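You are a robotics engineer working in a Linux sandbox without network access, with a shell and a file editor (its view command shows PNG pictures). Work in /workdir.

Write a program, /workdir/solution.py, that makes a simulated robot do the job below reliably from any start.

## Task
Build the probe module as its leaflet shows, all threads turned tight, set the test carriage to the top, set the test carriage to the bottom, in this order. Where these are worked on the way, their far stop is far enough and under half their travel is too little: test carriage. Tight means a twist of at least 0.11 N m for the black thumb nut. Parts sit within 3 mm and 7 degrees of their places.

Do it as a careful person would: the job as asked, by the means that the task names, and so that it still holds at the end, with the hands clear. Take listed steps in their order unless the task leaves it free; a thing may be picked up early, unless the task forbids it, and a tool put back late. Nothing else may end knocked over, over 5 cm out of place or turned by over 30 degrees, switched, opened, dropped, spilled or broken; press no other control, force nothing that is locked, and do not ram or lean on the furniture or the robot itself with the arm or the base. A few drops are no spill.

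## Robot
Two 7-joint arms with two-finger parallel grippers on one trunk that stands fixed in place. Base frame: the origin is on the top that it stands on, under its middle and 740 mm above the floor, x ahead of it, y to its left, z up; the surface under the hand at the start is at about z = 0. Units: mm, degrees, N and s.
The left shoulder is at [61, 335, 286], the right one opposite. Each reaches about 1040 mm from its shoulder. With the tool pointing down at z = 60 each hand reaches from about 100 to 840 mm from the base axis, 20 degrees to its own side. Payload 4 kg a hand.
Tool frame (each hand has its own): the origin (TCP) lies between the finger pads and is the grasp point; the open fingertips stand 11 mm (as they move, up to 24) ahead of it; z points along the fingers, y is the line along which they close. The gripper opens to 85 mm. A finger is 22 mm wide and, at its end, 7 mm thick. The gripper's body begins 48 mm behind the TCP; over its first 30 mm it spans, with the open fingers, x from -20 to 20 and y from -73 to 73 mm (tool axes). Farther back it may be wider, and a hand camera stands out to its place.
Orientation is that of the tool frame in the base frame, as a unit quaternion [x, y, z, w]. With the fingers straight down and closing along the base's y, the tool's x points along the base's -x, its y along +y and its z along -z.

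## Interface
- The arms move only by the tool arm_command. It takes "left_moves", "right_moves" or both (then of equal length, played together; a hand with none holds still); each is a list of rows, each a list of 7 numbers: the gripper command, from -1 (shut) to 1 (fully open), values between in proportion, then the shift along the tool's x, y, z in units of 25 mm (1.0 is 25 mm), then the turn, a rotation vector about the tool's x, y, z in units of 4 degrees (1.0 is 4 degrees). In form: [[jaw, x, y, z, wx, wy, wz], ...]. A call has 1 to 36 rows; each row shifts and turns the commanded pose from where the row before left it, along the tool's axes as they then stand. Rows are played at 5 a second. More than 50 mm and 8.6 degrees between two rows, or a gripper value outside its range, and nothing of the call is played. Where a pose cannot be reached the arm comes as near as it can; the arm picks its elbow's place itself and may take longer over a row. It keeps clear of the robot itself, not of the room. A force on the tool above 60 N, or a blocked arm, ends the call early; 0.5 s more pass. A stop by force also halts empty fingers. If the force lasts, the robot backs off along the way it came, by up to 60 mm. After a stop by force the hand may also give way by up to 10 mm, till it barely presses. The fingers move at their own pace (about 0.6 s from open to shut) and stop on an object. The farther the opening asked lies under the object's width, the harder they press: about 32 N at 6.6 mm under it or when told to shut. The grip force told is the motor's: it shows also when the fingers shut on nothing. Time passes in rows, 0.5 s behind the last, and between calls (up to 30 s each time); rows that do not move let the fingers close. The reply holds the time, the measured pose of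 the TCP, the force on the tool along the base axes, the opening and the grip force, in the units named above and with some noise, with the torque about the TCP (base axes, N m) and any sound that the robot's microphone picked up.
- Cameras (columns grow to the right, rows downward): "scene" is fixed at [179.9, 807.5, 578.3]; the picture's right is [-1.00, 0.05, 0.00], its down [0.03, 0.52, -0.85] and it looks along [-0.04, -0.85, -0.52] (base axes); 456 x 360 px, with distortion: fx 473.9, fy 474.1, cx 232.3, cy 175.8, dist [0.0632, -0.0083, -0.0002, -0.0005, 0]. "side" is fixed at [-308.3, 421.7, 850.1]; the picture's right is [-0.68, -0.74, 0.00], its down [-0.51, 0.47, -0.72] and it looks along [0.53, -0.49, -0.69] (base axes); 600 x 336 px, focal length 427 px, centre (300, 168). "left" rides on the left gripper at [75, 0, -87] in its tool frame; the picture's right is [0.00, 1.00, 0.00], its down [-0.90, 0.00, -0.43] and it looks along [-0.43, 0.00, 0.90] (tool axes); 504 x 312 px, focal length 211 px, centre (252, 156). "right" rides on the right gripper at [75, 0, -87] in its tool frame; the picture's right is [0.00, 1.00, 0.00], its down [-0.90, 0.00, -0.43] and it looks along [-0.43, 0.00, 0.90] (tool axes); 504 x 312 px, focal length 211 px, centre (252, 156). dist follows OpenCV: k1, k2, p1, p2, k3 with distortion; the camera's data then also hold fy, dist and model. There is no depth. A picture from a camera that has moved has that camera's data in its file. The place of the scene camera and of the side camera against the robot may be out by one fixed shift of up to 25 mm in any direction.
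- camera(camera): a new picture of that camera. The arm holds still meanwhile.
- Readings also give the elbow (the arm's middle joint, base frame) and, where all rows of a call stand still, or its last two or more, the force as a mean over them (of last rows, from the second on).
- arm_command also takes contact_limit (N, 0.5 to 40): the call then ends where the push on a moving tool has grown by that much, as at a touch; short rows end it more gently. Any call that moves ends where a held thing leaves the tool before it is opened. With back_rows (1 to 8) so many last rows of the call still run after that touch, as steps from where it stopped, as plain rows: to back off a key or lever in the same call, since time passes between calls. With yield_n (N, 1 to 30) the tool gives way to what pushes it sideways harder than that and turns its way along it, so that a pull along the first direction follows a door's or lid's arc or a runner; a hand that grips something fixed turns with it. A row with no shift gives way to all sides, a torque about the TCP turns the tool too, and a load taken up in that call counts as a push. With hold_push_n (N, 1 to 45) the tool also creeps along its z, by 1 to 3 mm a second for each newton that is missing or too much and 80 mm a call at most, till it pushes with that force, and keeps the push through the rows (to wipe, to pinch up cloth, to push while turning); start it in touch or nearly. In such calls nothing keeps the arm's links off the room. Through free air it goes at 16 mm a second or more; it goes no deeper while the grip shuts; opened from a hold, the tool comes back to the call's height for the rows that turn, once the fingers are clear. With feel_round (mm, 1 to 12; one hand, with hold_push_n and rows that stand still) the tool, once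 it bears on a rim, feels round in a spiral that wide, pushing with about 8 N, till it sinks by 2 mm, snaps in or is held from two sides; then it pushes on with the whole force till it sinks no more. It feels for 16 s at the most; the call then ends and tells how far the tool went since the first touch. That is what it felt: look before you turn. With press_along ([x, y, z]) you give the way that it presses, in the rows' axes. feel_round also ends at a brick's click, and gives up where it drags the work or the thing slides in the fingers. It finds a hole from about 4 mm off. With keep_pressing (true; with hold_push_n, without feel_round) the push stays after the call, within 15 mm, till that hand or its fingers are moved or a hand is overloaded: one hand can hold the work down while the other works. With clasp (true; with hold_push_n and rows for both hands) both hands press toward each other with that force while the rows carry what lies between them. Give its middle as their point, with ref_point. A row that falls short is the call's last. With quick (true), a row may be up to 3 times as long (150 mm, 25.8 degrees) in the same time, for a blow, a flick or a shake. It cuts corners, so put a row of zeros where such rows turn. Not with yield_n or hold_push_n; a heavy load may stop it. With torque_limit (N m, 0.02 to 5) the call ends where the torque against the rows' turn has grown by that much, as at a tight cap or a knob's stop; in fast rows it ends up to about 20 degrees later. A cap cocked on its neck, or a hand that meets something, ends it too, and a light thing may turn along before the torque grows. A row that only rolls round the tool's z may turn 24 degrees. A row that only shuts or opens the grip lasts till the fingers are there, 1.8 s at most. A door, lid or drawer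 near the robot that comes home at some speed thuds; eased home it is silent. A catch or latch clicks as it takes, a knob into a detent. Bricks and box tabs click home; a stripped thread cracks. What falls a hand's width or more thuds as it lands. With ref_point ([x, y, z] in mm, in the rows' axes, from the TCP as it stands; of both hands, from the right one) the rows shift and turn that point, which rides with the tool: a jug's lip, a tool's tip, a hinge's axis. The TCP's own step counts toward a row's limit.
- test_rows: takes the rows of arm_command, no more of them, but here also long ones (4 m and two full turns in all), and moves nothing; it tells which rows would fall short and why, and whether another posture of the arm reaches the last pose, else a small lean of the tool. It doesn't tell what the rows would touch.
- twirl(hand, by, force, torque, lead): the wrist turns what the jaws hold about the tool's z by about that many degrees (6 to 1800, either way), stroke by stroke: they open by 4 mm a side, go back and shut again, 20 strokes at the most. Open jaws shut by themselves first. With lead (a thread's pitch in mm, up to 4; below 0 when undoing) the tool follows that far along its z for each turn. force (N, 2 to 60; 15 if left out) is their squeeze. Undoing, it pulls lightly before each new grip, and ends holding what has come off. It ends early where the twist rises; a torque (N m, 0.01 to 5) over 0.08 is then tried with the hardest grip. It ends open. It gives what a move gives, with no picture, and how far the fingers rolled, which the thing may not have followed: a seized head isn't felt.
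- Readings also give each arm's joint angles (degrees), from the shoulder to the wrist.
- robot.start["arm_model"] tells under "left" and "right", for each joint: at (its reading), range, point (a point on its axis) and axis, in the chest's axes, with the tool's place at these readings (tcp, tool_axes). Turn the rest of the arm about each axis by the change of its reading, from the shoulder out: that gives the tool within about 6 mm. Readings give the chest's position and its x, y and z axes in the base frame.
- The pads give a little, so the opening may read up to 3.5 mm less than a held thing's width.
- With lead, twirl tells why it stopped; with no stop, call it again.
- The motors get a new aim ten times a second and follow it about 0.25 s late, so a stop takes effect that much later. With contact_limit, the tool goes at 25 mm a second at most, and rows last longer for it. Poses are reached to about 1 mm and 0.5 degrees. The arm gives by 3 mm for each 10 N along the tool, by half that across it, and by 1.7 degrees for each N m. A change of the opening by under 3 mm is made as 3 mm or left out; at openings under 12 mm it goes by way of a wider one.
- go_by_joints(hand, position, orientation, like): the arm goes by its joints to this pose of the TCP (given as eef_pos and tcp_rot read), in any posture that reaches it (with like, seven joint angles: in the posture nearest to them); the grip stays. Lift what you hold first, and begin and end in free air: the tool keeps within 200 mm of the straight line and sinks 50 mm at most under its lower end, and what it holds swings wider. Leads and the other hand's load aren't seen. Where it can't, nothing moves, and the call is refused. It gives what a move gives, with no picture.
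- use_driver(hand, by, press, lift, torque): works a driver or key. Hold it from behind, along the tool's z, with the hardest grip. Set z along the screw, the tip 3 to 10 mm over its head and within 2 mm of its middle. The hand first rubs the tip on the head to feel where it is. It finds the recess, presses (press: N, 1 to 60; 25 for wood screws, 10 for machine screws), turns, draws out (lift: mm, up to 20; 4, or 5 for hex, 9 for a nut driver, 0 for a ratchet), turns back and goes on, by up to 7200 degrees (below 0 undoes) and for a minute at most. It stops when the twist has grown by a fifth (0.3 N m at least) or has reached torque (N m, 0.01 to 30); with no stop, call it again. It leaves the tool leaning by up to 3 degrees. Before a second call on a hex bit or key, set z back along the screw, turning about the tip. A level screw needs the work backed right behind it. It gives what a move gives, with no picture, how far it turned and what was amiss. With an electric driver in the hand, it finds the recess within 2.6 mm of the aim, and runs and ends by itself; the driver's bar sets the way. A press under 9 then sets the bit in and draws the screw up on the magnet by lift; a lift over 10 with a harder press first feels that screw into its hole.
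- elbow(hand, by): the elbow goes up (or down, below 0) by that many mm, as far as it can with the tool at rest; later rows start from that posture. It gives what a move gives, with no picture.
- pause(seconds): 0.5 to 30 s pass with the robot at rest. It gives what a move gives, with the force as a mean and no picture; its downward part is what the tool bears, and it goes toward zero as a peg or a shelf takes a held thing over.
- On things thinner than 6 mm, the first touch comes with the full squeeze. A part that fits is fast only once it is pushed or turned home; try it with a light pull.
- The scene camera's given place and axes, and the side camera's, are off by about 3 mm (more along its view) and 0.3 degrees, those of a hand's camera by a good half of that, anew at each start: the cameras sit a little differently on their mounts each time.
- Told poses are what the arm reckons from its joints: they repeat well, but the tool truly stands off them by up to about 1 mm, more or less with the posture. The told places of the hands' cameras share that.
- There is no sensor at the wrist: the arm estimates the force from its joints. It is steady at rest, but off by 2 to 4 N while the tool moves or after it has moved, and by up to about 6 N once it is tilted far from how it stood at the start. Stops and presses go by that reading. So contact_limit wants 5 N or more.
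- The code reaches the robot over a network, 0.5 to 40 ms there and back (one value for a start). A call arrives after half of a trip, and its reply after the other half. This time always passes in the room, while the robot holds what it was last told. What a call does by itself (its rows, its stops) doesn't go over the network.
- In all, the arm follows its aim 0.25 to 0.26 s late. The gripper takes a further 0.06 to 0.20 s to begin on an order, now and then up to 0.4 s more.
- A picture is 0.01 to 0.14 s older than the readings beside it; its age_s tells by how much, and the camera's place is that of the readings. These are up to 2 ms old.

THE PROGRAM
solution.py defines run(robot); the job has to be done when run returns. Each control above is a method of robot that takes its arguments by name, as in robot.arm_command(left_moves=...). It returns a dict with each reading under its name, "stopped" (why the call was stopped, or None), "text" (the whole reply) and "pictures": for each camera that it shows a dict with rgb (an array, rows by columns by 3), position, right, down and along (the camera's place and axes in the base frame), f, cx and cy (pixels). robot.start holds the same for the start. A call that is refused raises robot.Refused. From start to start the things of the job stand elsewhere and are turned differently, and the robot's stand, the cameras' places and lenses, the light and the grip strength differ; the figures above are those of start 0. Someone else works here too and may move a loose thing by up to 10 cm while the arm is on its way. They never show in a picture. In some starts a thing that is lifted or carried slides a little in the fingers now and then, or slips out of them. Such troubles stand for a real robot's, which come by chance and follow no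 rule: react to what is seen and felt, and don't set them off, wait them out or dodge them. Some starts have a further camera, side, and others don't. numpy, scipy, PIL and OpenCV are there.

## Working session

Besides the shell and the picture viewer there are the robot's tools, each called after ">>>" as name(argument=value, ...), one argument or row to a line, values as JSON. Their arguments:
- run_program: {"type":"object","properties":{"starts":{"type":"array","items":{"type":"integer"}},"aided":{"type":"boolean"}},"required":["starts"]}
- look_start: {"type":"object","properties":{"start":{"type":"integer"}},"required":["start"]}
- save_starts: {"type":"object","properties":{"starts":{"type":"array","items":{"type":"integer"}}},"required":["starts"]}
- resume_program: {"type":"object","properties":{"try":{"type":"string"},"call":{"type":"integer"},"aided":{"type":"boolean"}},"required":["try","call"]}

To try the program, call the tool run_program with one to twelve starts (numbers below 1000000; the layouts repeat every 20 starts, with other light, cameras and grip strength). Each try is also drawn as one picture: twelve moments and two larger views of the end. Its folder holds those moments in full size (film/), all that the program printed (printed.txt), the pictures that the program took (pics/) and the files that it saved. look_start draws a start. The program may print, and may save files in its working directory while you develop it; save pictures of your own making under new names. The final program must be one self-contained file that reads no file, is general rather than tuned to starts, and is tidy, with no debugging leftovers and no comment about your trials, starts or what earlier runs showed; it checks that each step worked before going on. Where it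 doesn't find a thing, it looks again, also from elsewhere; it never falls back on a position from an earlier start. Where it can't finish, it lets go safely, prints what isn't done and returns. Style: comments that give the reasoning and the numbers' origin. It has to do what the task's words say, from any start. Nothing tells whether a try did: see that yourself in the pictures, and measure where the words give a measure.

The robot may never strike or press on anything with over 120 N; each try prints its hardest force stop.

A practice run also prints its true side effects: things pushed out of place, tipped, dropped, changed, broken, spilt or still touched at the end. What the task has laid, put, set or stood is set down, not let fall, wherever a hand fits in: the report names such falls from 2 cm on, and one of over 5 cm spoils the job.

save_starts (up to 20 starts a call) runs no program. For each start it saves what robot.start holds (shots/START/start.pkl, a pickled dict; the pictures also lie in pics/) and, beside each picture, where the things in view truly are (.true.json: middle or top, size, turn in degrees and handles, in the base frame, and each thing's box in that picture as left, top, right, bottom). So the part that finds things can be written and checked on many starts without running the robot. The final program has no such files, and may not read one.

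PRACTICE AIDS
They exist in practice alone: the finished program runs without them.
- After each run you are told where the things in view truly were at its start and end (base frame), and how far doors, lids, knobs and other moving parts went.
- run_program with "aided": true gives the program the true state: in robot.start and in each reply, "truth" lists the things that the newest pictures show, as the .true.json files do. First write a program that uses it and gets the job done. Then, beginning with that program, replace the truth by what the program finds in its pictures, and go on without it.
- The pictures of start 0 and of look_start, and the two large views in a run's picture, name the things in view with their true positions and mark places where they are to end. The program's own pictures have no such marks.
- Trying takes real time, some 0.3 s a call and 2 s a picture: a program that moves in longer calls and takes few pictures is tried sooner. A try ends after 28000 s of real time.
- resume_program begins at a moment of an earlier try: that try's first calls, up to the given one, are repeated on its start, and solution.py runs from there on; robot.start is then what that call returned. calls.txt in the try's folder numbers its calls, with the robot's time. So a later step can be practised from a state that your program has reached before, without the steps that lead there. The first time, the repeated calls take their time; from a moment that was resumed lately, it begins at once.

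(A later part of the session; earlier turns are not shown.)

```bash
cd /workdir && wc -l dev/*.py && awk 'length>120 && !/#dbg$/' dev/job.py | wc -l
```

```text
   359 dev/arm.py
    45 dev/base0.py
     6 dev/build.py
    76 dev/chain.py
    48 dev/dbg.py
    13 dev/e1.py
    35 dev/e10.py
    36 dev/e11.py
    19 dev/e12.py
    30 dev/e13.py
    16 dev/e14.py
    25 dev/e15.py
    40 dev/e16.py
    16 dev/e17.py
    26 dev/e18.py
    43 dev/e2.py
    29 dev/e3.py
    34 dev/e4.py
    10 dev/e5.py
   101 dev/e6.py
    13 dev/e7.py
    11 dev/e8.py
    15 dev/e9.py
     2 dev/ed.py
   522 dev/find.py
    71 dev/ft.py
   259 dev/geom.py
    13 dev/head.py
   952 dev/job.py
    91 dev/kin.py
   173 dev/models.py
   230 dev/see.py
   136 dev/shape.py
  3495 total
35
```

```bash
cd /workdir && sed -n 1,420p dev/job.py
```

```text
# ----------------------------------------------------------------------------- ways to take hold

HOVER = STUD_TOP + 14    # the height of a part's underside while it is lined up over the plate


def grasps(part, tipped, lows, pitches, asides):
    """Tool poses that pinch a part so that it can be put down resting `tipped`, each with a cost.

    The fingertips are then at one of the heights `lows`; `asides` shift them across the part.
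    """
    kind, body = part.kind, part.shape.solids[0]
    rest, floor = resting(kind, tipped), part.foot
    axis = part.pose @ (body.centre + np.arange(0.25 - body.half[2], body.half[2], 0.5)[:, None] * UP)
    # The turns about the part's axis that leave it the same; for a round one, from that at which the fingers close level.
    turns = np.arange(0, 360.0, min(kind.period, 180) or 15) + (0 if kind.period else bearing(part.pose.R[2]))
    # One that lies may also be taken by its ends, if there is no room beside it; a spring would give.
    yaws = [0, 180, 90, 270] if part.lying and tipped % 180 and kind is not SPRING else [0, 180]
    for spin, yaw in lattice(turns, yaws) if tipped else lattice([0], turns):
        frame = part.pose.turned(spin) @ rest.inverse    # rides with the part, and is level once it rests so
        by_ends = bool(tipped and yaw % 180)
        centre = rest @ (part.shape.middle if by_ends else body.centre)
        t = fingertip(width(kind, Pose(R=turn(X, 90.0 * by_ends))))
        corners = np.array([[11, 0, t], [-11, 0, t]])
        for pitch in pitches:
            R = pointing(yaw, float(pitch))
            lean, slope = angle(frame.R @ R[:, 2], -UP), abs(UP @ frame.R @ R[:, 1])
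            if lean > 66 or slope > (0.7 if part.views else 0.15):
                continue
            for low in lows:
                for aside in asides:
                    p = centre - (t - 10) * R[:, 2] + aside * turn(UP, yaw) @ X
                    p[2] = low - (corners @ R.T)[:, 2].min()
                    tool = frame @ Pose(p, R)
                    tool = tool.shifted(max(0, floor + 1.8 - (tool @ corners)[:, 2].min()) * UP)
                    x, _, z = (tool.inverse @ axis).T
                    held = 0.5 * ((np.abs(x) < 9.5) & (z < t - 1)).sum()    # mm of its length that lie between the pads
                    if held > 4 or kind is BOARD and part.lying:
                        yield tool, lean / 5 + 10 * slope + abs(aside) / 2 + max(0, 7 - held) + abs(low - lows[0]) / 4 + 8 * by_ends


def cover_grasps(cover, tipped):
    """The same for the cover when it cannot be put down upright at once.

    It is hollow, so it is pinched where a pad on its open side has a wall to bear on: at the face that will be uppermost.
    """
    for spin, yaw, pitch in lattice([0, 180], [0, 90, 180, 270], np.arange(-65, 66, 10)):
        rest, R = resting(COVER, tipped).turned(spin), pointing(yaw, pitch)
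        # The pads go 10 mm in from that face and, when it is an end, from the wall toward the hand.
        p = ((rest @ COVER.shape.skin)[:, 2].max() - 10) * UP - 19 * np.sign(pitch) * turn(UP, yaw) @ X - 9 * R[:, 2]
        held = rest.inverse @ Pose(p, R)
        tool = cover.pose @ held
        lean, slope = 180 - tool.tilt, abs(tool.R[2, 1])
        if lean < 66 and slope < 0.6 and abs(held.R[0, 1]) < 0.5:
            yield tool, lean / 5 + 10 * slope + abs(pitch) / 10


def too_deep(part, tool):
    """Whether a part reaches in between the links that carry the fingers. They close in from 24 mm behind the TCP."""
    x, _, z = (tool.inverse @ part.pose @ part.shape.skin).T
    return ((np.abs(x) < 20) & (z < -24)).any()


def back(pose, by):
    return pose @ Pose([0, 0, -by])


def way_out(part, tool, things):
    """The tool poses that take a part away, and the least gap that it and the shut hand have on the way.

    From the module that is straight up; else it is off the ground and back along the fingers. What passes the plate
    closely may hook it and lift the carriage, so the part is first drawn aside if that gives more room.
    """
    load = Thing(part.shape, tool.inverse @ part.pose)
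    hand = gripper(round(width(part.kind, load.pose)))
    if part.aloft:
        way = [tool.shifted(max(HOVER - part.foot, 20) * share * UP) for share in (0.5, 1)]
        return way, clearance(hand, along([tool] + way), things).min()
    lifted, best = tool.shifted((17 if part.in_holder else 2) * UP), (None, -np.inf)
    for aside in (np.zeros(3), *(8 * turn(UP, np.arange(0, 360.0, 45)) @ X)):
        way = [back(lifted, by).shifted(aside) for by in (0, 50, 120)]
        gap = hand_gaps(hand, along(way), things, load, -np.inf).min()
        if gap > best[1] + 0.5:
            best = [lifted] * aside.any().item() + way, gap
        if gap > 5:
            break
    return best


# ----------------------------------------------------------------------------- the job

AWKWARD = 30.0    # a grasp that costs more than this is very flat or very tight
RAISED = 65.0    # the carriage is lifted by this much to get at what lies under it: less than half its travel


class Job:
    def __init__(self, robot):
        if DBG.job: self.__dict__ = DBG.job; return  #dbg
        robot = Spy(robot)  #dbg
        self.link = Link(robot)
        DBG.link = self.link  #dbg
        self.arms = [Arm(self.link, name) for name in ("left", "right")]
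        self.bench = Bench([Thing(MAST, Pose())] + [Thing(ARM_FOOT, Pose(arm.chain.shoulder)) for arm in self.arms])
        self.holder_shift = np.zeros(3)    # how far the holder has been slid from its place
        self.tries = []    # the tool poses that have been looked or grasped from in this step
        self.fallen = []    # the parts that have fallen and not been looked for since
        self.checked = []    # those that have been seen to sit in their places

    # ---- getting about

    def other(self, arm):
        return self.arms[arm is self.arms[0]]

    def back_off(self, arm, things):
        """Gets a hand clear: up or back along its fingers, and once it is above the studs, to wherever there is room."""
        stations, lift = [arm.pose], self.bench.raised if self.bench.stand else 0
        while len(stations) < 8 and hand_gaps(arm.hand, stations[-1:], things, arm.load, LOOSE_TOP)[0] < SPARE:
            here, ways = stations[-1], [UP]
            if hand_gaps(arm.hand, [here], [], arm.load, STUD_TOP + lift)[0] > 5:
                ways += [unit(way) for way in lattice([-1, 0, 1], [-1, 0, 1], [0, 1]) if way[:2].any()]
            if not arm.part or here.p[2] < PLATE + lift:
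                ways.append(-here.z)
            ways = [here.way_to(here.shifted(25 * way), 5, 8) for way in ways]
            stations.append(max(ways, key=lambda way: np.minimum(clearance(arm.hand, way, things), SPARE).sum())[-1])
        note('  back off',[p.p.round() for p in stations])  #dbg
        arm.slide(*stations, pace=(15, 8))

    def travel(self, arm, posture, things):
        """Takes an arm to a posture. Its way by the joints is not exactly known, so that has to begin in the clear."""
        if hand_gaps(arm.hand, [arm.pose], things, arm.load, LOOSE_TOP)[0] < ROOM:
            self.back_off(arm, things)
        things = things + self.other(arm).as_things()
        try:
            travel(arm, posture, things)
        except Refused:
            # The robot wants more room about itself than was reckoned. It has that at the parking place.
            for goal in ([*PARKED[:6], arm.joints[6]], [*PARKED[:6], posture[6]], posture):
                travel(arm, np.array(goal), things)

    def park(self, arm, things):
        if np.abs(arm.joints - PARKED)[:6].max() > 2:
            self.travel(arm, PARKED, things)
        arm.busy = False

    def begin(self, plan, things=None):
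        """Takes an arm to the first pose of a plan, with the other one out of its way."""
        arm, things = plan.arm, things or self.bench.things()
        self.park(self.other(arm), things)
        arm.busy = True
        if not arm.part and arm.asked > plan.opening + 20:
            arm.set_opening(plan.opening)
        arm.balked.append(plan.posture)
        self.travel(arm, plan.posture, things)
        if not arm.part:
            arm.asked = plan.opening
        arm.slide(plan.route[0])
        arm.balked.pop()

    @staticmethod
    def is_at(plan):
        return plan.arm.busy and np.abs(plan.posture - plan.arm.joints).max() < 12

    def tried(self, tool):
        """How often a pose within 45 mm and 21 degrees of this one has been tried in this step."""
        return sum(np.linalg.norm(tool.p - other.p) < 45 and np.trace(tool.R.T @ other.R) > 2.87 for other in self.tries)

    # ---- looking

    def survey(self):
        """Looks the whole bench over from above the height of anything on it."""
        # Nothing is known yet, so the hands stay high and the elbows within 110 mm outside the shoulders.
        unknown = [box(100, 900, -600, 700, 0, 290), box(-400, 900, -600, self.arms[1].chain.shoulder[1] - 110, 0, 1200),
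                   box(600, 900, -600, 700, 0, 1200)]
        things = self.bench.fixed + [Thing(Shape([solid], 400), Pose()) for solid in unknown]
        views = [arm.look() for arm in self.arms]
        for arm in self.arms:
            if arm.pose.p[2] < 345:
                arm.slide(arm.pose.shifted((345 - arm.pose.p[2]) * UP))
        for shift in (0, 80):
            for arm in self.arms:
                for x, y, yaw in ((220, 250, -90), (420, 250, -90), (420, 20, -90), (220, 20, -90), (300, 130, 0)):
                    pose = Pose([x + shift, arm.side * (y + shift), 335], pointing(arm.side * yaw))
                    if plan := cheapest([Option(0, [pose], 85)], [arm], things):
                        self.begin(plan, things)
                        views.append(arm.look())
            if self.bench.find_stand(views):
                return self.bench.update(views, REACHED)
        raise Trouble("the test stand was not found")

    def view_of(self, spot, things, earlier=()):
        """A view of a spot and the ground about it, or None; from elsewhere each time, and well apart from `earlier` views."""
        ground = lattice([-20, 0, 20], [-20, 0, 20], [0]) + [*spot[:2], spot[2] if spot[2] > PLATE else 8]
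        ground = ground[np.min([thing.distance(ground) for thing in self.bench.steady], 0) > 3]
        options = []
        for yaw, pitch, distance in lattice(np.arange(0, 360, 30), [0, 20, 40], [210, 240, 280]) if len(ground) else ():
            # The spot is to show 12 degrees above the picture's middle, clear of the fingers.
            R, line = pointing(yaw, pitch), pointing(yaw, pitch + 13)[:, 2]
            camera = ground.mean(0) - distance * line
            hidden = 1 - in_sight(camera, ground, self.bench.steady).mean()
            alike = sum(max(0, 45 - angle(line, spot - view.camera.p)) for view in earlier)
            tool = Pose(camera - R @ self.arms[0].nominal.p, R)
            options.append(Option(25 * hidden + pitch / 20 + distance / 50 + alike / 3 + 6 * self.tried(tool), [tool], 60))
        plan = cheapest(options, self.arms, things)
        if not plan:
            return None
        note('INSPECT',np.round(spot),plan.arm.name,round(plan.route[0].yaw),round(180-plan.route[0].tilt),round(plan.cost,1))  #dbg
        self.tries += plan.route
        self.begin(plan, things)
        return plan.arm.look()

    def inspect(self, spot, sought=None):
        if view := self.view_of(spot, self.bench.things()):
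            self.bench.update([view], square(spot, 170), sought)

    def views_about(self, spot):
        """Views of a spot from up to four sides. Something may stand up anywhere about it."""
        views, shroud = [], Thing(Shape([rod(70, 0, spot[2] + 90)], 15), Pose(spot * [1, 1, 0]))
        for _ in range(4):
            if view := self.view_of(spot, self.bench.things() + [shroud], views):
                views.append(view)
        return views

    def look_under(self, fallen):
        """Looks for a part that has fallen: it may have come to rest on anything, at any angle."""
        bench = self.bench
        bench.sightings = [part for part in bench.sightings if part is not fallen]
        bench.strays.append(fallen.kind)
        spot = np.array([*fallen.middle[:2], support(fallen.middle, bench.steady, fallen.middle[2] + 10) + 10])
        if len(views := self.views_about(spot)) > 1:
            bench.find_fallen(fallen, views, spot)
        # The spring and the board are held so lightly that it may have knocked them out.
        if bench.carriage.distance(spot) < 70 and bench.wanted(COVER):
            self.checked = [part for part in self.checked if part.kind not in (SPRING, BOARD)]

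    def look_again(self, part):
        if part.traced:
            self.look_under(part)
        else:
            self.inspect(part.middle, part.kind)

    def locate(self, kind):
        """A likely sighting of a kind. Hints are followed up by turns with a search under the plate and from the hand outward."""
        bench = self.bench
        for again in (False, True):
            hand = max(self.arms, key=lambda arm: arm.busy).pose.p * [1, 1, 0]
            spots = sorted(lattice(np.arange(110, 600, 200), np.arange(-330, 400, 170), [0]), key=lambda spot: np.linalg.norm(spot - hand))
            spots = [*bench.stand @ np.array([[-35.0, 0, 0], [45, 0, 0]]), *spots]
            followed, searched = [], 0
            while searched < len(spots):
                hints = sorted((part for part in bench.sightings if part.kind is kind), key=lambda part: -part.score)
                if bench.best(kind) and bench.best(kind).score > LIKELY:
                    return bench.best(kind)
                hints = [part.middle for part in hints if sum(np.linalg.norm(part.middle - spot) < 25 for spot in followed) < 2]
                if hints and len(followed) <= searched:
                    followed.append(hints[0])
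                    self.inspect(hints[0], kind)
                else:
                    self.inspect(spots[searched], kind)
                    searched += 1
            if not again and bench.raised < 10:
                self.move_carriage(RAISED)
        raise Lost(f"the {kind.name} was not found")

    # ---- taking a part

    def place_options(self, kind, grip, x):
        """Ways to bring a part that is held like this home: a pose beside the plate, one above the seat, and the seat.

        Views from the first two give the plate's depth.
        """
        for yaw, side in lattice(np.arange(0, 360, kind.period or 15), [-1, 1]):
            home = self.bench.carriage.pose @ Pose([x, 0, kind.seat], turn(UP, yaw)) @ grip.inverse
            above = home.shifted((HOVER - kind.seat) * UP)
            beside = above.shifted(side * (48 + width(kind) / 2) * self.bench.stand.R[:, 1])
            yield Option(abs(wrap(home.yaw - self.bench.stand.yaw, 180)) / 30, [beside, above, home], round(width(kind)) + 7)

    def plan_place(self, arm, kind, grip, x, things):
        return cheapest(self.place_options(kind, grip, x), [arm], things)

    def plan_aside(self, arm, kind, grip, tipped, things, near, count, further=None):
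        """A way to rest a part that is held like this on a free spot of the bench, one of so many about a point."""
        if kind is BOARD and not tipped:
            homes = [holder.pose.turned(yaw) @ grip.inverse for holder in things if holder.shape is HOLDER.shape for yaw in (0, 180)]
            return cheapest([Option(0, [down.shifted(90 * UP), down], 46) for down in homes], [arm], things)
        spots = self.bench.stand @ lattice(np.arange(-160, 41, 40), np.arange(-200, 181, 40), [0])
        spots = spots[spots[:, 0] > 140]
        room = np.min([thing.distance(spots + z * UP) for thing in things for z in (10, 45)], 0) - kind.shape.radius
        merit = np.linalg.norm(spots - near * [1, 1, 0], axis=1) / 100 + np.maximum(70 - room, 0) / 8
        opening, options = min(round(width(kind, grip)) + 14, 85), []
        # The part is spun about its axis so that the hand is on its upper side.
        rest = resting(kind, tipped)
        spin = bearing(grip.R[2]) - bearing(-rest.R[2])
        held = rest @ grip.turned(spin - wrap(spin, min(kind.period, 180) or 1)).inverse
        if held.tilt < 112:
            return None
        # A part that sits deeper in the fingers than planned is let go a millimetre or two above the bench.
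        held = held.shifted(np.clip(1.5 - hand_gaps(gripper(opening), [held], [])[0], 0, 4) * UP)
        for i in [i for i in np.argsort(merit) if room[i] > 25][:count]:
            for yaw in np.arange(0, 360.0, 30):
                down = Pose(spots[i], turn(UP, yaw)) @ held
                options.append(Option(merit[i], [down.shifted(90 * UP), down], opening))
        return cheapest(options, [arm], things, further if tipped else None)

    def plan_pick(self, part, x):
        """How to take a part for its seat at x, and how it is to rest if it must be put down first (else None).

        With no x, it is only to be put elsewhere.
        """
        kind, things = part.kind, self.bench.things(part)
        # A part that touches something may go on brushing it.
        least_gap = 0 if part.aloft else min(clearance(part.shape, [part.pose.shifted(2 * UP)], things)[0], 2) - 1

        def attempt(tipped, ways, onward):
            options = [Option(cost + extra + 10 * self.tried(tool), [back(tool, 120), back(tool, 50), tool],
                              min(round(width(kind, tool.inverse @ part.pose)) + room, 85))
                       for tool, cost in ways if not too_deep(part, tool) for room, extra in ((14, 0), (7, 3))]
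            known = {}

            def further(arm, plan):
                grip = plan.route[-1].inverse @ part.pose
                shown = max(in_sight(tool @ arm.mount.p, part.pose @ part.shape.skin, things).mean() for tool in plan.route[:2])
                shut = clearance(gripper(round(width(kind, grip))), plan.route[-1:], things)[0]
                if shut < 0 or shown < 0.6 and not part.aloft or (gap := way_out(part, plan.route[-1], things)[1]) < least_gap:
                    return np.inf
                # Grips that differ by a turn of the part that leaves it the same are put down in the same way.
                key = (arm, *np.round(grip.p), *np.round(grip.z, 1))
                if key not in known:
                    known[key] = onward(arm, grip)
                return 6 * (1 - shown) + 2 * max(3 - shut, 0) + 3 * max(3 - gap, 0) + known[key].cost / 2 if known[key] else np.inf

            return cheapest(options, self.arms, things, further)

        if x is not None and self.bench.raised < 10:
            pitches = range(-45, 46, 15) if kind.period > 90 else range(-30, 31, 15)
            ways = grasps(part, 0, (kind.low, kind.low + 2.5, kind.low + 8), pitches, (0, -4, 4))
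            if plan := attempt(0, ways, lambda arm, grip: self.plan_place(arm, kind, grip, x, things)):
                return plan, None
        if part.in_holder:
            return None, None
        # A hand can right a part by a quarter turn at most. One that is upside down, or lies the wrong way, is laid down first.
        for tipped in dict.fromkeys((0, *kind.rests, 180)):
            if tipped and part.pose.tilt < (120 if tipped == 180 else 20):
                break
            lows = sorted({max(1.8, kind.low + by) for by in (8, 0, -8, -16)}, key=lambda low: abs(low - kind.low))
            lows = [1.8, 5, 8 if part.aloft else -2] if tipped else lows
            ways = grasps(part, tipped, lows, (0, 15, 25, 30, 35, 45, -15, -30, -45, -55, -60, -65), (0, -6, 6))
            if kind is COVER and tipped:
                ways = cover_grasps(part, tipped)
            if plan := attempt(tipped, ways, lambda arm, grip: self.plan_aside(arm, kind, grip, tipped, things, part.middle, 8)):
                return plan, tipped
        return None, None

    def fetch(self, kind, x):
        """Takes a part of this kind so that it can be brought home; gives that arm, or None if it is found to be there."""
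        bench, seen, looks, stuck = self.bench, [], 0, 0
        for _ in range(16):
            if bench.seated_at(kind, x):
                return None
            part = self.locate(kind)
            if bench.in_doubt(part) and (views := self.views_about(part.middle)):
                bench.trace(kind, views, part.middle)
                seen = []
                continue
            if bench.raised > 10 and not bench.by_carriage(part):
                self.move_carriage(0)
            plan, tipped = self.plan_pick(part, x)
            note('PLAN',kind.name,part.middle.round(1),round(part.pose.tilt),round(part.pose.yaw),round(part.score,2),*((plan.arm.name,'yaw',round(plan.route[-1].yaw),'lean',round(180-plan.route[-1].tilt),'open',plan.opening,'cost',round(plan.cost,1),'tipped',tipped,plan.posture.round()) if plan else ['none']),true(kind.name,part.middle))  #dbg
            if not plan and stuck > 7:
                break
            if not plan or plan.cost > AWKWARD and stuck < 2:
                # It may only have been seen badly, so it is looked at again before room is made.
                stuck += 1
                if stuck % 2 == 0:
                    self.make_room(part, stuck // 2)
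                self.look_again(part)
                seen = []
                continue
            if not (seen and self.is_at(plan)):
                self.begin(plan)
                seen, looks = [plan.arm.look()], looks + 1
                # The grasp is planned anew with this view. But each view may favour another, so the third is kept to.
                if looks % 3:
                    bench.update(seen, square(part.middle, 120), kind)
                    continue
            taken, seen, looks = self.pick(part, plan, seen), [], 0
            if taken and tipped is None:
                return plan.arm
            if taken:
                self.set_aside(plan.arm, tipped)
                if bench.raised > 10:
                    self.move_carriage(0)
        raise Trouble(f"the {kind.name} could not be taken")

    def make_room(self, part, attempt):
        """Gets out of a hand's way what may hinder it at a part: by turns the carriage, and the nearest loose thing."""
        bench = self.bench
        with suppress(Blocked):
            if part.in_holder and attempt % 2:
                self.clear_holder(part)
            elif bench.by_carriage(part) and attempt % 2:
                self.move_carriage(RAISED if bench.raised < 10 else 0)
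            else:
                self.clear_about(part.middle, part)

    def clear_about(self, spot, *but):
        """Puts the loose thing that stands nearest to a spot elsewhere, unless it is somebody else's."""
        near = [part for part in self.bench.loose if part.kind is not STRANGER and part not in but
                and 3 < part.distance(spot) < 60 and not part.in_holder]
        for part in sorted(near, key=lambda part: part.distance(spot)):
            note('CLEAR',part.kind.name,part.middle.round())  #dbg
            if part.kind is HOLDER:
                shifts = 30 * turn(UP, np.arange(0, 360.0, 30)) @ X
                return self.slide_holder(sorted(shifts, key=lambda shift: -part.distance(spot - shift))[:4])
            if self.move_aside(part):
                break
        return None

    def move_aside(self, part):
        """Has a go at putting a part elsewhere; tells whether there was a way to."""
```

```bash
cd /workdir && sed -n 420,700p dev/job.py
```

```text
        """Has a go at putting a part elsewhere; tells whether there was a way to."""
        plan, tipped = self.plan_pick(part, None)
        if plan:
            self.begin(plan)
            if self.pick(part, plan, [plan.arm.look()]):
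                self.set_aside(plan.arm, tipped)
        return bool(plan)

    def take_hold(self, part, plan, views):
        """Shuts the fingers on a part after a second look from nearer; tells whether it is between them."""
        arm, bench, kind = plan.arm, self.bench, part.kind
        far, near, tool = plan.route[:3]
        others, grip = bench.things(part), tool.inverse @ part.pose
        self.tries.append(tool)
        arm.asked = plan.opening
        arm.slide(far, near)
        views = views + [arm.look()]
        there = bench.confirm(part, views)
        tool = part.pose @ grip.inverse
        if there and np.trace(tool.R.T @ near.R) < 0:
            # It lies the other way round than was thought.
            arm.slide(far)
            return False
        if not there or hand_gaps(arm.hand, [tool], others)[0] < -0.5:
            arm.slide(far)
            self.look_again(part)
            return False
        arm.slide(back(tool, 45))
        if arm.feel_to((tool, 5)) and np.linalg.norm(arm.pose.p - tool.p) > 2.5:
            raise Trouble(f"the fingers met something on their way to the {kind.name}")
        if kind is BOARD and part.foot < 1 and part.lying:
            # Its edges are only 2 mm over the bench, so the fingertips go right down.
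            arm.press(6)
        # Shutting centres the part between the fingers.
        grip.p[[0, 2]] = (arm.pose.inverse @ part.pose).p[[0, 2]]
        arm.set_opening(0)
        note('  shut',arm.opening,arm.reading('gripper_force'),(arm.pose.p-tool.p).round(1),arm.force)  #dbg
        bench.sightings = [other for other in bench.sightings if not other.overlaps(part)]
        if not -4 < arm.opening - width(kind, grip) < 2.5:
            arm.set_opening(min(max(plan.opening, arm.opening + 8), 85))
            arm.slide(near, far, pace=(15, 8))
            self.look_again(part)
            return False
        arm.grip = grip
        self.tries.pop()
        return True

    def pick(self, part, plan, views):
        """Takes a part and lifts it clear; tells whether it is in the hand."""
        if not self.take_hold(part, plan, views):
            return False
        arm, grip, others = plan.arm, plan.arm.grip, self.bench.things(part)
        arm.part, tool = part, arm.aim
        # The part still stands on the bench, so its height is known, and one view tells where it is across the pads.
        view = arm.look()
        self.see_load(arm,View({'rgb':view.rgb,'f':view.f,'cx':view.centre[0]+.5,'cy':view.centre[1]+.5},view.camera,view.own),view.tool)  #dbg
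        seen = refine(Thing(part.shape, view.tool @ grip), [view], others, [2, 0.2, 0.01, 0.01, 0.01, 0.01], view.tool.R, 2.4)
        arm.grip = view.tool.inverse @ seen
        note('  grip',(arm.grip.p-grip.p).round(1))  #dbg
        *near, far = way_out(part, tool, others)[0]
        note('  way out',len(near),(far.p-tool.p).round(),round(way_out(part, tool, others)[1],1))  #dbg
        if not part.aloft:
            arm.slide(*near, pace=(8, 8))
        elif arm.feel_to((near[0], 4), limit=12):
            # It is jammed; a pull would only lift the carriage.
            self.let_go(arm, plan.opening)
            raise Dropped(part)
        arm.slide(far)
        if not (part.aloft or self.bench.by_carriage(part)): self.see_load(arm)  #dbg
        if part.aloft or self.bench.by_carriage(part):
            self.mind_carriage([self.see_load(arm)])
        return True

    def slide_holder(self, shifts):
        """Slides the holder along the bench by one of these shifts; the earlier ones are preferred."""
        bench, holder = self.bench, self.locate(HOLDER)
        load = [part for part in bench.loose if part.kind is BOARD and holder.distance(part.middle) < 12]
        things = bench.things(holder, *load)
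        options = []
        for rank, shift in enumerate(shifts):
            room = clearance(holder.shape, along([holder.pose, holder.pose.shifted(shift)]), things)
            if room.min() > min(room[0], 4) - 0.5:
                for tool, cost in grasps(holder, 0, [HOLDER.low], range(-45, 46, 15), [0]):
                    route = [back(tool, 120), back(tool, 50), tool, tool.shifted(shift), back(tool.shifted(shift), 60)]
                    options.append(Option(cost + 3 * np.sqrt(rank), route, 50))
        plan = cheapest(options, self.arms, things)
        if not plan:
            raise Blocked("the holder cannot be moved")
        arm, shift = plan.arm, plan.route[3].p - plan.route[2].p
        note('HOLDER',holder.pose.p.round(),shift,arm.name,round(plan.cost,1))  #dbg
        self.begin(plan)
        if self.take_hold(holder, plan, [arm.look()]):
            before = arm.pose.p
            arm.feel_to((arm.aim.shifted(shift + 0.5 * UP), 4), limit=10)
            shift = (arm.pose.p - before) * [1, 1, 0]
            for part in (holder, *load):
                part.pose = part.pose.shifted(shift)
            bench.sightings.append(holder)
            self.holder_shift = self.holder_shift + shift
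            arm.ease()
            arm.set_opening(plan.opening)
            arm.slide(back(arm.aim, 60), pace=(15, 8))

    def clear_holder(self, board):
        """Slides the holder to where a hand has room to take the board straight from above."""
        things = [thing for thing in self.bench.things(board) if thing.shape is not HOLDER.shape]
        tools = [tool for tool, _ in grasps(board, 0, [BOARD.low], [0], [0])]
        shifts = lattice(np.arange(-120, 121, 10), np.arange(-120, 121, 10), [0])
        room = np.max([clearance(gripper(50), [tool.shifted(shift + z * UP) for shift in shifts for z in (0, 40, 80)], things)
                       .reshape(-1, 3).min(1) for tool in tools], 0)
        self.slide_holder(sorted(shifts[(room > 10) & shifts.any(1)], key=np.linalg.norm)[:40])

    def see_load(self, arm, v=None, t=None):
        """A view past the load."""
        view = v or arm.look()
        if v: view.tool = t  #dbg
        load = Thing(arm.part.shape, view.tool @ arm.grip)
        out = []  #dbg
        for sp in ([3,.3,.01,.01,.01,.01],[3,.3,3,.01,4,.01]):  #dbg
            p = refine(load,[view],[],sp,view.tool.R); d = view.tool.inverse @ p  #dbg
            out += [(d.p-arm.grip.p).round(1),Rotation.from_matrix(d.R@arm.grip.R.T).as_rotvec(degrees=True)[1].round(1),match(Thing(load.shape,p),[view])[0].round(2)]  #dbg
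        note('  in hand',match(load,[view])[0].round(2),*out,'w',arm.opening,'true',[((np.array(t[0])-load.middle)@view.tool.R,t[1]) for t in true(arm.part.kind.name,load.middle)])  #dbg
        keep('hand',dict(call=DBG.calls,kind=arm.part.kind.name,grip=(arm.grip.p,arm.grip.R),tool=(view.tool.p,view.tool.R),camera=(view.camera.p,view.camera.R),opening=arm.opening,true=true(arm.part.kind.name,load.middle)))  #dbg
        view.own.append(load)
        return view

    # ---- putting a part down

    def let_go(self, arm, opening):
        part, arm.part = arm.part, None
        part.pose = arm.pose @ arm.grip
        arm.ease()
        arm.set_opening(opening)
        return part

    def set_aside(self, arm, tipped=0):
        """Stands the load on a free spot of the bench, which is looked at first; if need be far off, or on another side."""
        kind = arm.part.kind

        def dead_end(rest, _, plan):
            """Unless the part is stood upright, a hand must be able to turn it on from where it is left."""
            part = Part(kind, plan.route[-1] @ arm.grip, traced=True)
            onward, then = self.plan_pick(part, next(x for its, x in STEPS if its is kind))
            order = (None, 0, *kind.rests, 180)
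            return 0 if onward and order.index(then) < order.index(rest) else 30

        for looked in range(4):
            plans = (self.plan_aside(arm, kind, arm.grip, rest, self.bench.things(), arm.part.middle, count, partial(dead_end, rest))
                     for rest in dict.fromkeys((tipped, 0, *kind.rests)) for count in (8, 60))
            if not (plan := next(filter(None, plans), None)):
                break
            above, down = plan.route
            note('ASIDE',down.p.round(),round(down.yaw),round(180-down.tilt),plan.posture.round())  #dbg
            if looked and self.is_at(plan):
                arm.slide(above, down.shifted(15 * UP), pace=(20, 8))
                arm.feel_to((down.shifted(3 * UP), 4), (down.shifted(-6 * UP), 1), limit=5)
                note('  down',(arm.pose.p-down.p).round(1),arm.force)  #dbg
                self.let_go(arm, plan.opening)
                rest = down @ arm.grip
                self.bench.sightings.append(Part(kind, rest.shifted(-Thing(kind.shape, rest).foot * UP), SURE, traced=True))
                return arm.slide(down.shifted(30 * UP), above, pace=(15, 8))
            self.begin(plan)
            self.bench.update([self.see_load(arm)], square((down @ arm.grip).p, 120))
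        raise Trouble(f"there is no free spot for the {kind.name}")

    def mind_carriage(self, views):
        if self.bench.follow_carriage(views):
            raise Trouble("the carriage has been shifted")

    def sight_stand(self, views, moved=False):
        """Fits the carriage to views from this posture; they share the arm's small errors, which so drop out.

        If it has just been moved from here, only its height is in doubt.
        """
        bench = self.bench
        self.mind_carriage(views)
        spread, search = ([0.3, 0.3, 4], 9) if moved else ([1.1, 1.1, 0.7], 1.6)
        before = bench.carriage.pose  #dbg
        bench.move_carriage(refine(bench.carriage, views, bench.things(bench.carriage), [*spread, 0.01, 0.01, 0.2], search=search))
        note('  stand',(bench.carriage.pose.p-before.p).round(1),bench.carriage.pose.p.round(1),round(bench.carriage.pose.yaw,2),match(bench.carriage,views,bench.things(bench.carriage))[0].round(2))  #dbg

    def insert(self, arm, home):
        """Lowers the load toward its seat, feeling for the way in where it catches; tells whether it got there."""
        kind = arm.part.kind
        mouth = kind.mouth - kind.seat

        def excess():
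            return arm.pose.p[2] - home.p[2]

        def up(by):
            return Pose([*arm.aim.p[:2], home.p[2] + by], home.R)

        arm.feel_to((up(mouth + 3), 5), (up(mouth - 3), 1.5), (up(2), 4), (up(-2), 1.2))
        note('  insert',(arm.pose.p-home.p).round(1),arm.force)  #dbg
        slack = 5 if kind is WHEEL else 2.2
        if excess() > slack:
            # A chamfer often takes it in by itself.
            arm.press(7, rows=10)
            note('  nudge',(arm.pose.p-home.p).round(1),arm.force)  #dbg
        for _ in range(2):
            if excess() > slack:
                arm.press(9, rows=3, feel_round=2 if kind is BOARD else 4)
                note('  feel',(arm.pose.p-home.p).round(1),arm.force)  #dbg
                arm.ease()
        # The pads hold a little over 20 N by friction.
        arm.press(min(kind.push, 15))
        note('  press',(arm.pose.p-home.p).round(1),arm.force)  #dbg
        # It may have slid down in the fingers; 3 mm past the mouth it stays in when let go, and is then checked by eye.
        # The board also goes all the way down beside its slot, 4.9 mm off.
        return excess() < min(mouth - 3, 8) and np.linalg.norm((arm.pose.p - home.p)[:2]) < (2.5 if kind is BOARD else 6)

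    def place(self, arm, x):
        """Brings the load to its seat; if it will not go in, it is set aside."""
        bench, kind = self.bench, arm.part.kind
        for _ in range(3):
            plan = self.plan_place(arm, kind, arm.grip, x, bench.things())
            if not plan:
                break
            note('PLACE',kind.name,'yaw',round(plan.route[2].yaw),'cost',round(plan.cost,1),plan.posture.round())  #dbg
            self.begin(plan)
            views = [self.see_load(arm)]
            arm.slide(plan.route[1])
            views.append(self.see_load(arm))
            before = bench.carriage.pose
            self.sight_stand(views)
            _, above, home = [bench.carriage.pose @ before.inverse @ pose for pose in plan.route]
            arm.slide(above)
            if not self.insert(arm, home):
                arm.ease()
                arm.slide(Pose([*arm.pose.p[:2], above.p[2]], above.R), pace=(10, 8))
                continue
            bench.seat(self.let_go(arm, plan.opening), x)
            return arm.slide(Pose([*arm.pose.p[:2], above.p[2]], arm.aim.R), pace=(15, 8))
        self.set_aside(arm)
        raise Trouble(f"the {kind.name} would not go into its place")

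    def press_home(self, part, excess):
        """Pushes a part the last of its way with the shut fingertips."""
        options = []
        for yaw in np.arange(0, 360.0, 15):
            touch = Pose(part.top + (fingertip(0) + 1) * UP, pointing(yaw))
            options.append(Option(0, [touch.shifted(max(HOVER - part.top[2], excess + 15) * UP), touch], 0))
        plan = cheapest(options, self.arms, self.bench.things(part))
        if not plan:
            raise Trouble(f"the fingers cannot get at the {part.kind.name}")
        arm, (above, touch) = plan.arm, plan.route
        self.begin(plan)
        arm.set_opening(0)
        arm.slide(touch.shifted((excess + 8) * UP), pace=(20, 8))
        arm.feel_to((touch.shifted(-3 * UP), 1.5))
        note('  touch',(arm.pose.p-touch.p).round(1),arm.force)  #dbg
        arm.press(max(part.kind.push, 20), rows=8)
        note('  pressed',(arm.pose.p-touch.p).round(1),arm.force)  #dbg
        arm.ease()
        arm.slide(above, pace=(15, 8))

    def excess(self, part):
        """Looks at a part on the plate from the side: by how many mm does it stand too high? None if it is not there."""
        bench, options = self.bench, []
        spot, mount = part.middle, self.arms[0].nominal
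        for side, yaw, pitch in lattice([-120, -105, -90, -75, -60, 60, 75, 90, 105, 120], np.arange(0, 360, 30), [0, 25]):
            # From 45 degrees above, a millimetre of height makes most of a pixel.
            eye, R = spot + 150 * (bench.stand.R @ turn(UP, side) @ X + UP), pointing(yaw, pitch)
            right, down, depth = (spot - eye) @ R @ mount.R
            if abs(right) < 0.9 * depth and -0.5 * depth < down < 0.15 * depth:
                best = 115 if part.kind is BOARD else 90    # from right beside it, the board would be seen edge-on
                tool = Pose(eye - R @ mount.p, R)
                options.append(Option(abs(abs(side) - best) / 10 + 6 * self.tried(tool), [tool], 36))
        plan = cheapest(options, self.arms, bench.things())
        if not plan:
            raise Trouble(f"there is no view of the {part.kind.name}")
        self.tries += plan.route
        self.begin(plan)
        view = plan.arm.look()
        bench.follow_carriage([view])
        others = bench.things(part)
        # One view leaves the distance open, but that is the same for the part as for the plate.
        carriage = refine(bench.carriage, [view], bench.things(bench.carriage), [1.1, 1.1, 0.3, 0.01, 0.01, 0.1], search=1.6)
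        seen = Thing(part.shape, carriage @ bench.carriage.pose.inverse @ part.pose)
        shifts = lattice([-0.7, 0, 0.7], [0], np.arange(-2.5, 24, 0.5))
        # Upright edges tell nothing of the height, so each edge counts by how far it moves when the part is raised.
```

```bash
cd /workdir && sed -n 700,960p dev/job.py
```

```text
        # Upright edges tell nothing of the height, so each edge counts by how far it moves when the part is raised.
        edges = view.outline(seen, others)
        weights = np.abs((unit(view.project(edges.points + UP) - edges.pixels) * edges.normals).sum(1))
        scores = view.agreement(edges, shifts) @ weights / max(weights.sum(), 15) if len(weights) else np.zeros(len(shifts))
        keep('check',dict(call=DBG.calls,kind=part.kind.name,pose=(seen.pose.p,seen.pose.R),camera=(view.camera.p,view.camera.R)))  #dbg
        # Rings along a part, such as the spring's coils, repeat; the seat is given the benefit of the doubt.
        best = (scores * np.where(shifts[:, 2] < 2, 1, 0.85)).argmax()
        seen.pose = seen.pose.shifted(shifts[best])
        score = scores[best] * (0.3 + 0.7 * paint_share(seen, [Cues(view, bench.steady)], others))
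        note('CHECK',part.kind.name,shifts[best],round(scores[best],2),round(score,2),'else',shifts[(scores*(shifts[:,2]>2.9)).argmax()],(scores*(shifts[:,2]>2.9)).max().round(2),(carriage.p-bench.carriage.pose.p).round(1),plan.arm.name,round(plan.route[0].yaw),part.middle.round(1),true(part.kind.name,part.middle))  #dbg
        return shifts[best, 2] if score > HINT else None

    def check(self, part):
        """Makes sure that a part that has been put in sits in its place; one that stands proud is pressed down first."""
        excess = self.excess(part)
        if excess is None or excess > 2:
            excess = self.excess(part)
        if excess is not None and excess > 2 and part.kind is not NUT:
            self.press_home(part, excess)
            excess = self.excess(part)
        if excess is None:
            self.bench.seated.remove(part)
            raise Dropped(part)
        if excess > 2:
            # A nut that stands proud is turned again; any other part is loose again.
            part.pose, part.score = part.pose.shifted(excess * UP), SURE
            if part.kind is not NUT:
                self.bench.seated.remove(part)
                self.bench.sightings.append(part)
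            raise Trouble(f"the {part.kind.name} does not sit in its place")
        self.checked.append(part)

    def tighten(self, nut, x):
        """Screws a nut down onto the cover, stroke by stroke, till it is tight."""
        bench, options = self.bench, []
        rise = (NUT.low + fingertip(width(NUT))) * UP
        to_go = nut.pose.p[2] - bench.raised - NUT_TIGHT
        for yaw, sweep in lattice(np.arange(0, 360, 15), [180, 120]):
            grip = Pose(nut.pose.p + rise, pointing(yaw))
            route = [grip.shifted(19 * UP - 1.5 * x * bench.stand.R[:, 0]), grip.shifted(19 * UP), grip]
            route += [grip.shifted(-to_go * UP).turned(a) for a in np.linspace(0, sweep, 5)[1:]]
            options.append(Option(1500 / sweep, route, 27))
        plan = cheapest(options, self.arms, bench.things(nut))
        if not plan:
            raise Trouble("there is no room to turn the thumb nut")
        arm, (_, above, grip, *_, end) = plan.arm, plan.route
        note('TIGHTEN',arm.name,round(grip.yaw),round(end.yaw),round(plan.cost,1),plan.posture.round())  #dbg
        self.begin(plan)
        views = [arm.look()]
        arm.slide(above)
        self.sight_stand(views + [arm.look()])
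        grip = Pose(nut.pose.p + rise, grip.R)
        if arm.feel_to((grip, 5)) and arm.pose.p[2] > grip.p[2] + 2.5:
            raise Trouble("the fingers met something on their way to the thumb nut")

        def rolled(pose):
            return wrap(grip.yaw - pose.yaw - 150) + 150

        def roll(pose, by):
            return [pose.turned(a) for a in np.linspace(0, by, int(abs(by) / 23.5) + 2)]

        def stroke(by, **limit):
            """Shuts, turns, opens and turns back; tells whether the turn was stopped, and how far it went."""
            arm.asked = 0
            # A first row that stands still lasts till the fingers are shut or open. The hand then bears down a little,
            # or it would lift the carriage by the nut.
            stopped = arm.play([arm.aim] + roll(arm.aim.shifted(-1.5 * UP), by), **limit)
            if arm.opening < width(NUT) - 5:
                raise Trouble("the thumb nut is not between the fingers")
            advance = max(rolled(arm.pose), 10) / 360 * THREAD_PITCH
            nut.pose = nut.pose.shifted(-np.clip(to_go, 0, advance) * UP)
            note('  stroke',round(to_go-advance,2),(arm.pose.p-nut.pose.p-rise).round(1),round(rolled(arm.pose)),arm.opening,arm.force,arm.reading('moment'))  #dbg
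            arm.asked = plan.opening
            arm.play(roll(arm.aim, -rolled(arm.aim)) + [Pose(nut.pose.p + rise, grip.R)], rest=0)
            if to_go < .5 and TRACE_NUT: arm.look(); note('    nut',true('nut',nut.middle))  #dbg
            return bool(stopped), advance

        # The wrist's torque reading wanders by 0.15 N m, so the nut is taken to be down once three strokes have been
        # stopped by a rise of 0.3 N m, or else once it has been given two turns more than it should need.
        stops = 0
        while stops < 3 and to_go > -2 * THREAD_PITCH:
            stopped, advance = stroke(rolled(end), **({"torque_limit": 0.3} if to_go < THREAD_PITCH / 2 else {}))
            stops, to_go = stops + stopped, to_go - advance
        # The last stroke goes on till the pads slip on the nut: that takes 0.14 N m with a grip of 22 N, 0.25 with 39 N.
        stroke(rolled(end))
        arm.slide(above, pace=(15, 8))

    @property
    def to_build(self):
        return [(kind, x) for kind, x in STEPS if not self.checked or self.bench.seated_at(kind, x) not in self.checked]

    def build_on(self):
        """The next step of the leaflet, from wherever it has got to. What has fallen onto the module goes first."""
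        bench = self.bench
        in_the_way = [part.kind for part in bench.loose if part.aloft]
        if COVER in in_the_way and self.to_build[0][0] is not COVER:
            if not self.move_aside(bench.best(COVER)):
                raise Trouble("the cover cannot be taken off the module")
            return
        kind, x = min(self.to_build, key=lambda step: step[0] not in in_the_way or step[0] is COVER)
        if arm := self.fetch(kind, x):
            self.place(arm, x)
        part = bench.seated_at(kind, x)
        if kind is NUT:
            self.tighten(part, x)
        elif kind.push > 15:
            self.press_home(part, 2)
        self.check(part)
        self.tries.clear()
        self.return_holder()

    def return_holder(self):
        """Slides the holder back as far as there is room, if it has been moved by much: within 50 mm it counts as in place."""
        for _ in range(3):
            off = np.linalg.norm(self.holder_shift)
            if off > 35:
                with suppress(Blocked):
                    self.slide_holder([self.holder_shift * (left / off - 1) for left in (0, 10, 20, 30)])

    # ---- the carriage

    def plan_carriage(self, heights):
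        """A way to take the carriage by its handle, and to go to these heights with it."""
        bench, options = self.bench, []
        bare = Thing(Shape(CARRIAGE.solids[:-1], 2.5), bench.carriage.pose)
        for yaw, lean, outward in lattice([90, -90], [10, 20, 30, 45], [0, 7, 14, 20]):
            # The fingers close across the handle, and lean away from the module.
            R = bench.stand.R @ pointing(yaw, lean * np.sign(yaw))
            tool = Pose(bench.carriage.pose @ (HANDLE - outward * Y) - (fingertip(15) - 9) * R[:, 2], R)
            ends = [tool.shifted((height - bench.raised) * UP) for height in (max(heights), heights[-1])]
            route = [back(tool, 110), back(tool, 50), tool, *ends, back(ends[-1], 110)]
            for opening in (32, 24):
                gap = clearance(gripper(opening), along(route[:3]), [bare] + bench.seated).min()
                if gap > 2:
                    options.append(Option(lean / 15 + outward / 4 + max(0, 10 - gap) + (opening < 30), route, opening))
        return cheapest(options, self.arms, bench.things(bench.carriage, *bench.seated))

    def move_carriage(self, *heights):
        """Takes the carriage by its handle to each of these heights in turn; it is eased against the stops at the ends."""
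        bench, handle = self.bench, self.bench.stand @ HANDLE
        for attempt in range(4):
            if plan := self.plan_carriage(heights):
                break
            # What is in the way may only have been seen badly.
            if attempt == 2:
                self.clear_about(handle)
            self.inspect(handle)
        else:
            raise Blocked("there is no way to the carriage's handle")
        arm, before = plan.arm, bench.carriage.pose
        note('CARRIAGE',heights,arm.name,round(plan.route[2].yaw),round(180-plan.route[2].tilt),(before.inverse@plan.route[2]).p.round(1),plan.opening,round(plan.cost,1),plan.posture.round())  #dbg
        self.begin(plan)
        views = [arm.look()]
        arm.slide(plan.route[1])
        self.sight_stand(views + [arm.look()])
        tool = bench.carriage.pose @ before.inverse @ plan.route[2]
        arm.slide(back(tool, 30))
        if arm.feel_to((tool, 5)) and np.linalg.norm(arm.pose.p - tool.p) > 3:
            raise Trouble("the fingers met something on their way to the handle")
        arm.set_opening(0)
        note('  shut',arm.opening,(arm.pose.p-tool.p).round(1),arm.force)  #dbg
        reached = []
        if 11 < arm.opening < 18:
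            below = arm.pose.p[2] - bench.raised
            for height in heights:
                goal, beyond = Pose([*tool.p[:2], below + height], tool.R), {0: -UP, TRAVEL: UP}.get(height, 0 * UP)
                # After a touch the hand gives way and takes the carriage along, so a stop is not felt for:
                # the hand is sent 4 mm past it, which presses with about 13 N.
                if free := not arm.feel_to((goal.shifted(-6 * beyond), 5), limit=15):
                    arm.play(arm.aim.way_to(goal.shifted(4 * beyond), 2, 8), rest=5)
                bench.move_carriage(bench.carriage.pose.shifted((np.clip(arm.pose.p[2] - below, 0, TRAVEL) - bench.raised) * UP))
                note('  moved',round(bench.raised,1),round(arm.pose.p[2]-below,1),arm.force,arm.opening)  #dbg
                arm.look(); note('  truth',true('carriage'))  #dbg
                reached.append(abs(bench.raised - height) < 3)
                if free and height == TRAVEL:
                    # The push comes off first, or its ending would be felt as a touch on the way down.
                    arm.play(arm.aim.way_to(goal.shifted(-6 * UP), 2, 8), rest=3)
        arm.set_opening(plan.opening)
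        arm.slide(back(arm.aim, 50), pace=(15, 8))
        views = [arm.look()]
        arm.slide(back(arm.aim, 60))
        self.sight_stand(views + [arm.look()], moved=True)
        note('  truth',true('carriage'))  #dbg
        if not (reached and all(reached) and abs(bench.raised - heights[-1]) < (3.5 if heights[-1] else 2.2)):
            self.inspect(handle)
            raise Trouble("the carriage did not go where it should")

    # ---- the whole

    def recover(self):
        """After trouble: gets the hands clear and empty, and finds what has fallen."""
        for arm in self.arms:
            if arm.busy:
                if not arm.part and arm.asked == 0:
                    arm.set_opening(min(arm.opening + 10, 85))
                if self.bench.stand:
                    self.bench.follow_carriage([arm.look()])
                self.back_off(arm, self.bench.things() if self.bench.stand else [])
            if arm.part:
                self.set_aside(arm)
        while self.fallen:
            self.look_under(self.fallen[0])
            self.fallen.pop(0)

    def persist(self, step):
        """Tries a step till it goes without trouble, up to eight times."""
        why = None
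        for _ in range(8):
            try:
                if why:
                    self.recover()
                return step()
            except Lost:
                raise
            except Trouble as trouble:
                why = str(trouble)
                if isinstance(trouble, Dropped):
                    self.fallen.append(trouble.part)
            note('TROUBLE',why); DBG.troubles+=1  #dbg
            if DBG.troubles>MAX_TROUBLES: raise Lost('practice: '+why)  #dbg
        raise Trouble(why)

    def finish(self):
        self.fallen.clear()
        self.recover()
        for arm in self.arms:
            if self.bench.stand:
                self.park(arm, self.bench.things())


def run(robot):
    restore(robot)  #dbg
    job = Job(robot)
    try:
        if job.bench.stand: job.survey = lambda: None  #dbg
        job.persist(job.survey)
        # A step is done over if a falling part may have undone it.
        for _ in range(2 * len(STEPS)):
            if job.to_build:
                save(job)  #dbg
                job.persist(job.build_on)
        if job.to_build:
            raise Trouble("parts kept coming out again")
        save(job)  #dbg
        job.persist(lambda: job.move_carriage(TRAVEL, 0))
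    except Trouble as trouble:
        left = [f"the {kind.name}" for kind, _ in job.to_build] + ["the carriage's run to the top and the bottom"]
        print(f"Stopped, because {trouble}. Not done: {', '.join(left)}.")
    try:
        job.persist(job.finish)
    except Trouble as trouble:
        print(f"The hands are not clear, because {trouble}.")
    note('END',len(job.to_build))  #dbg
```

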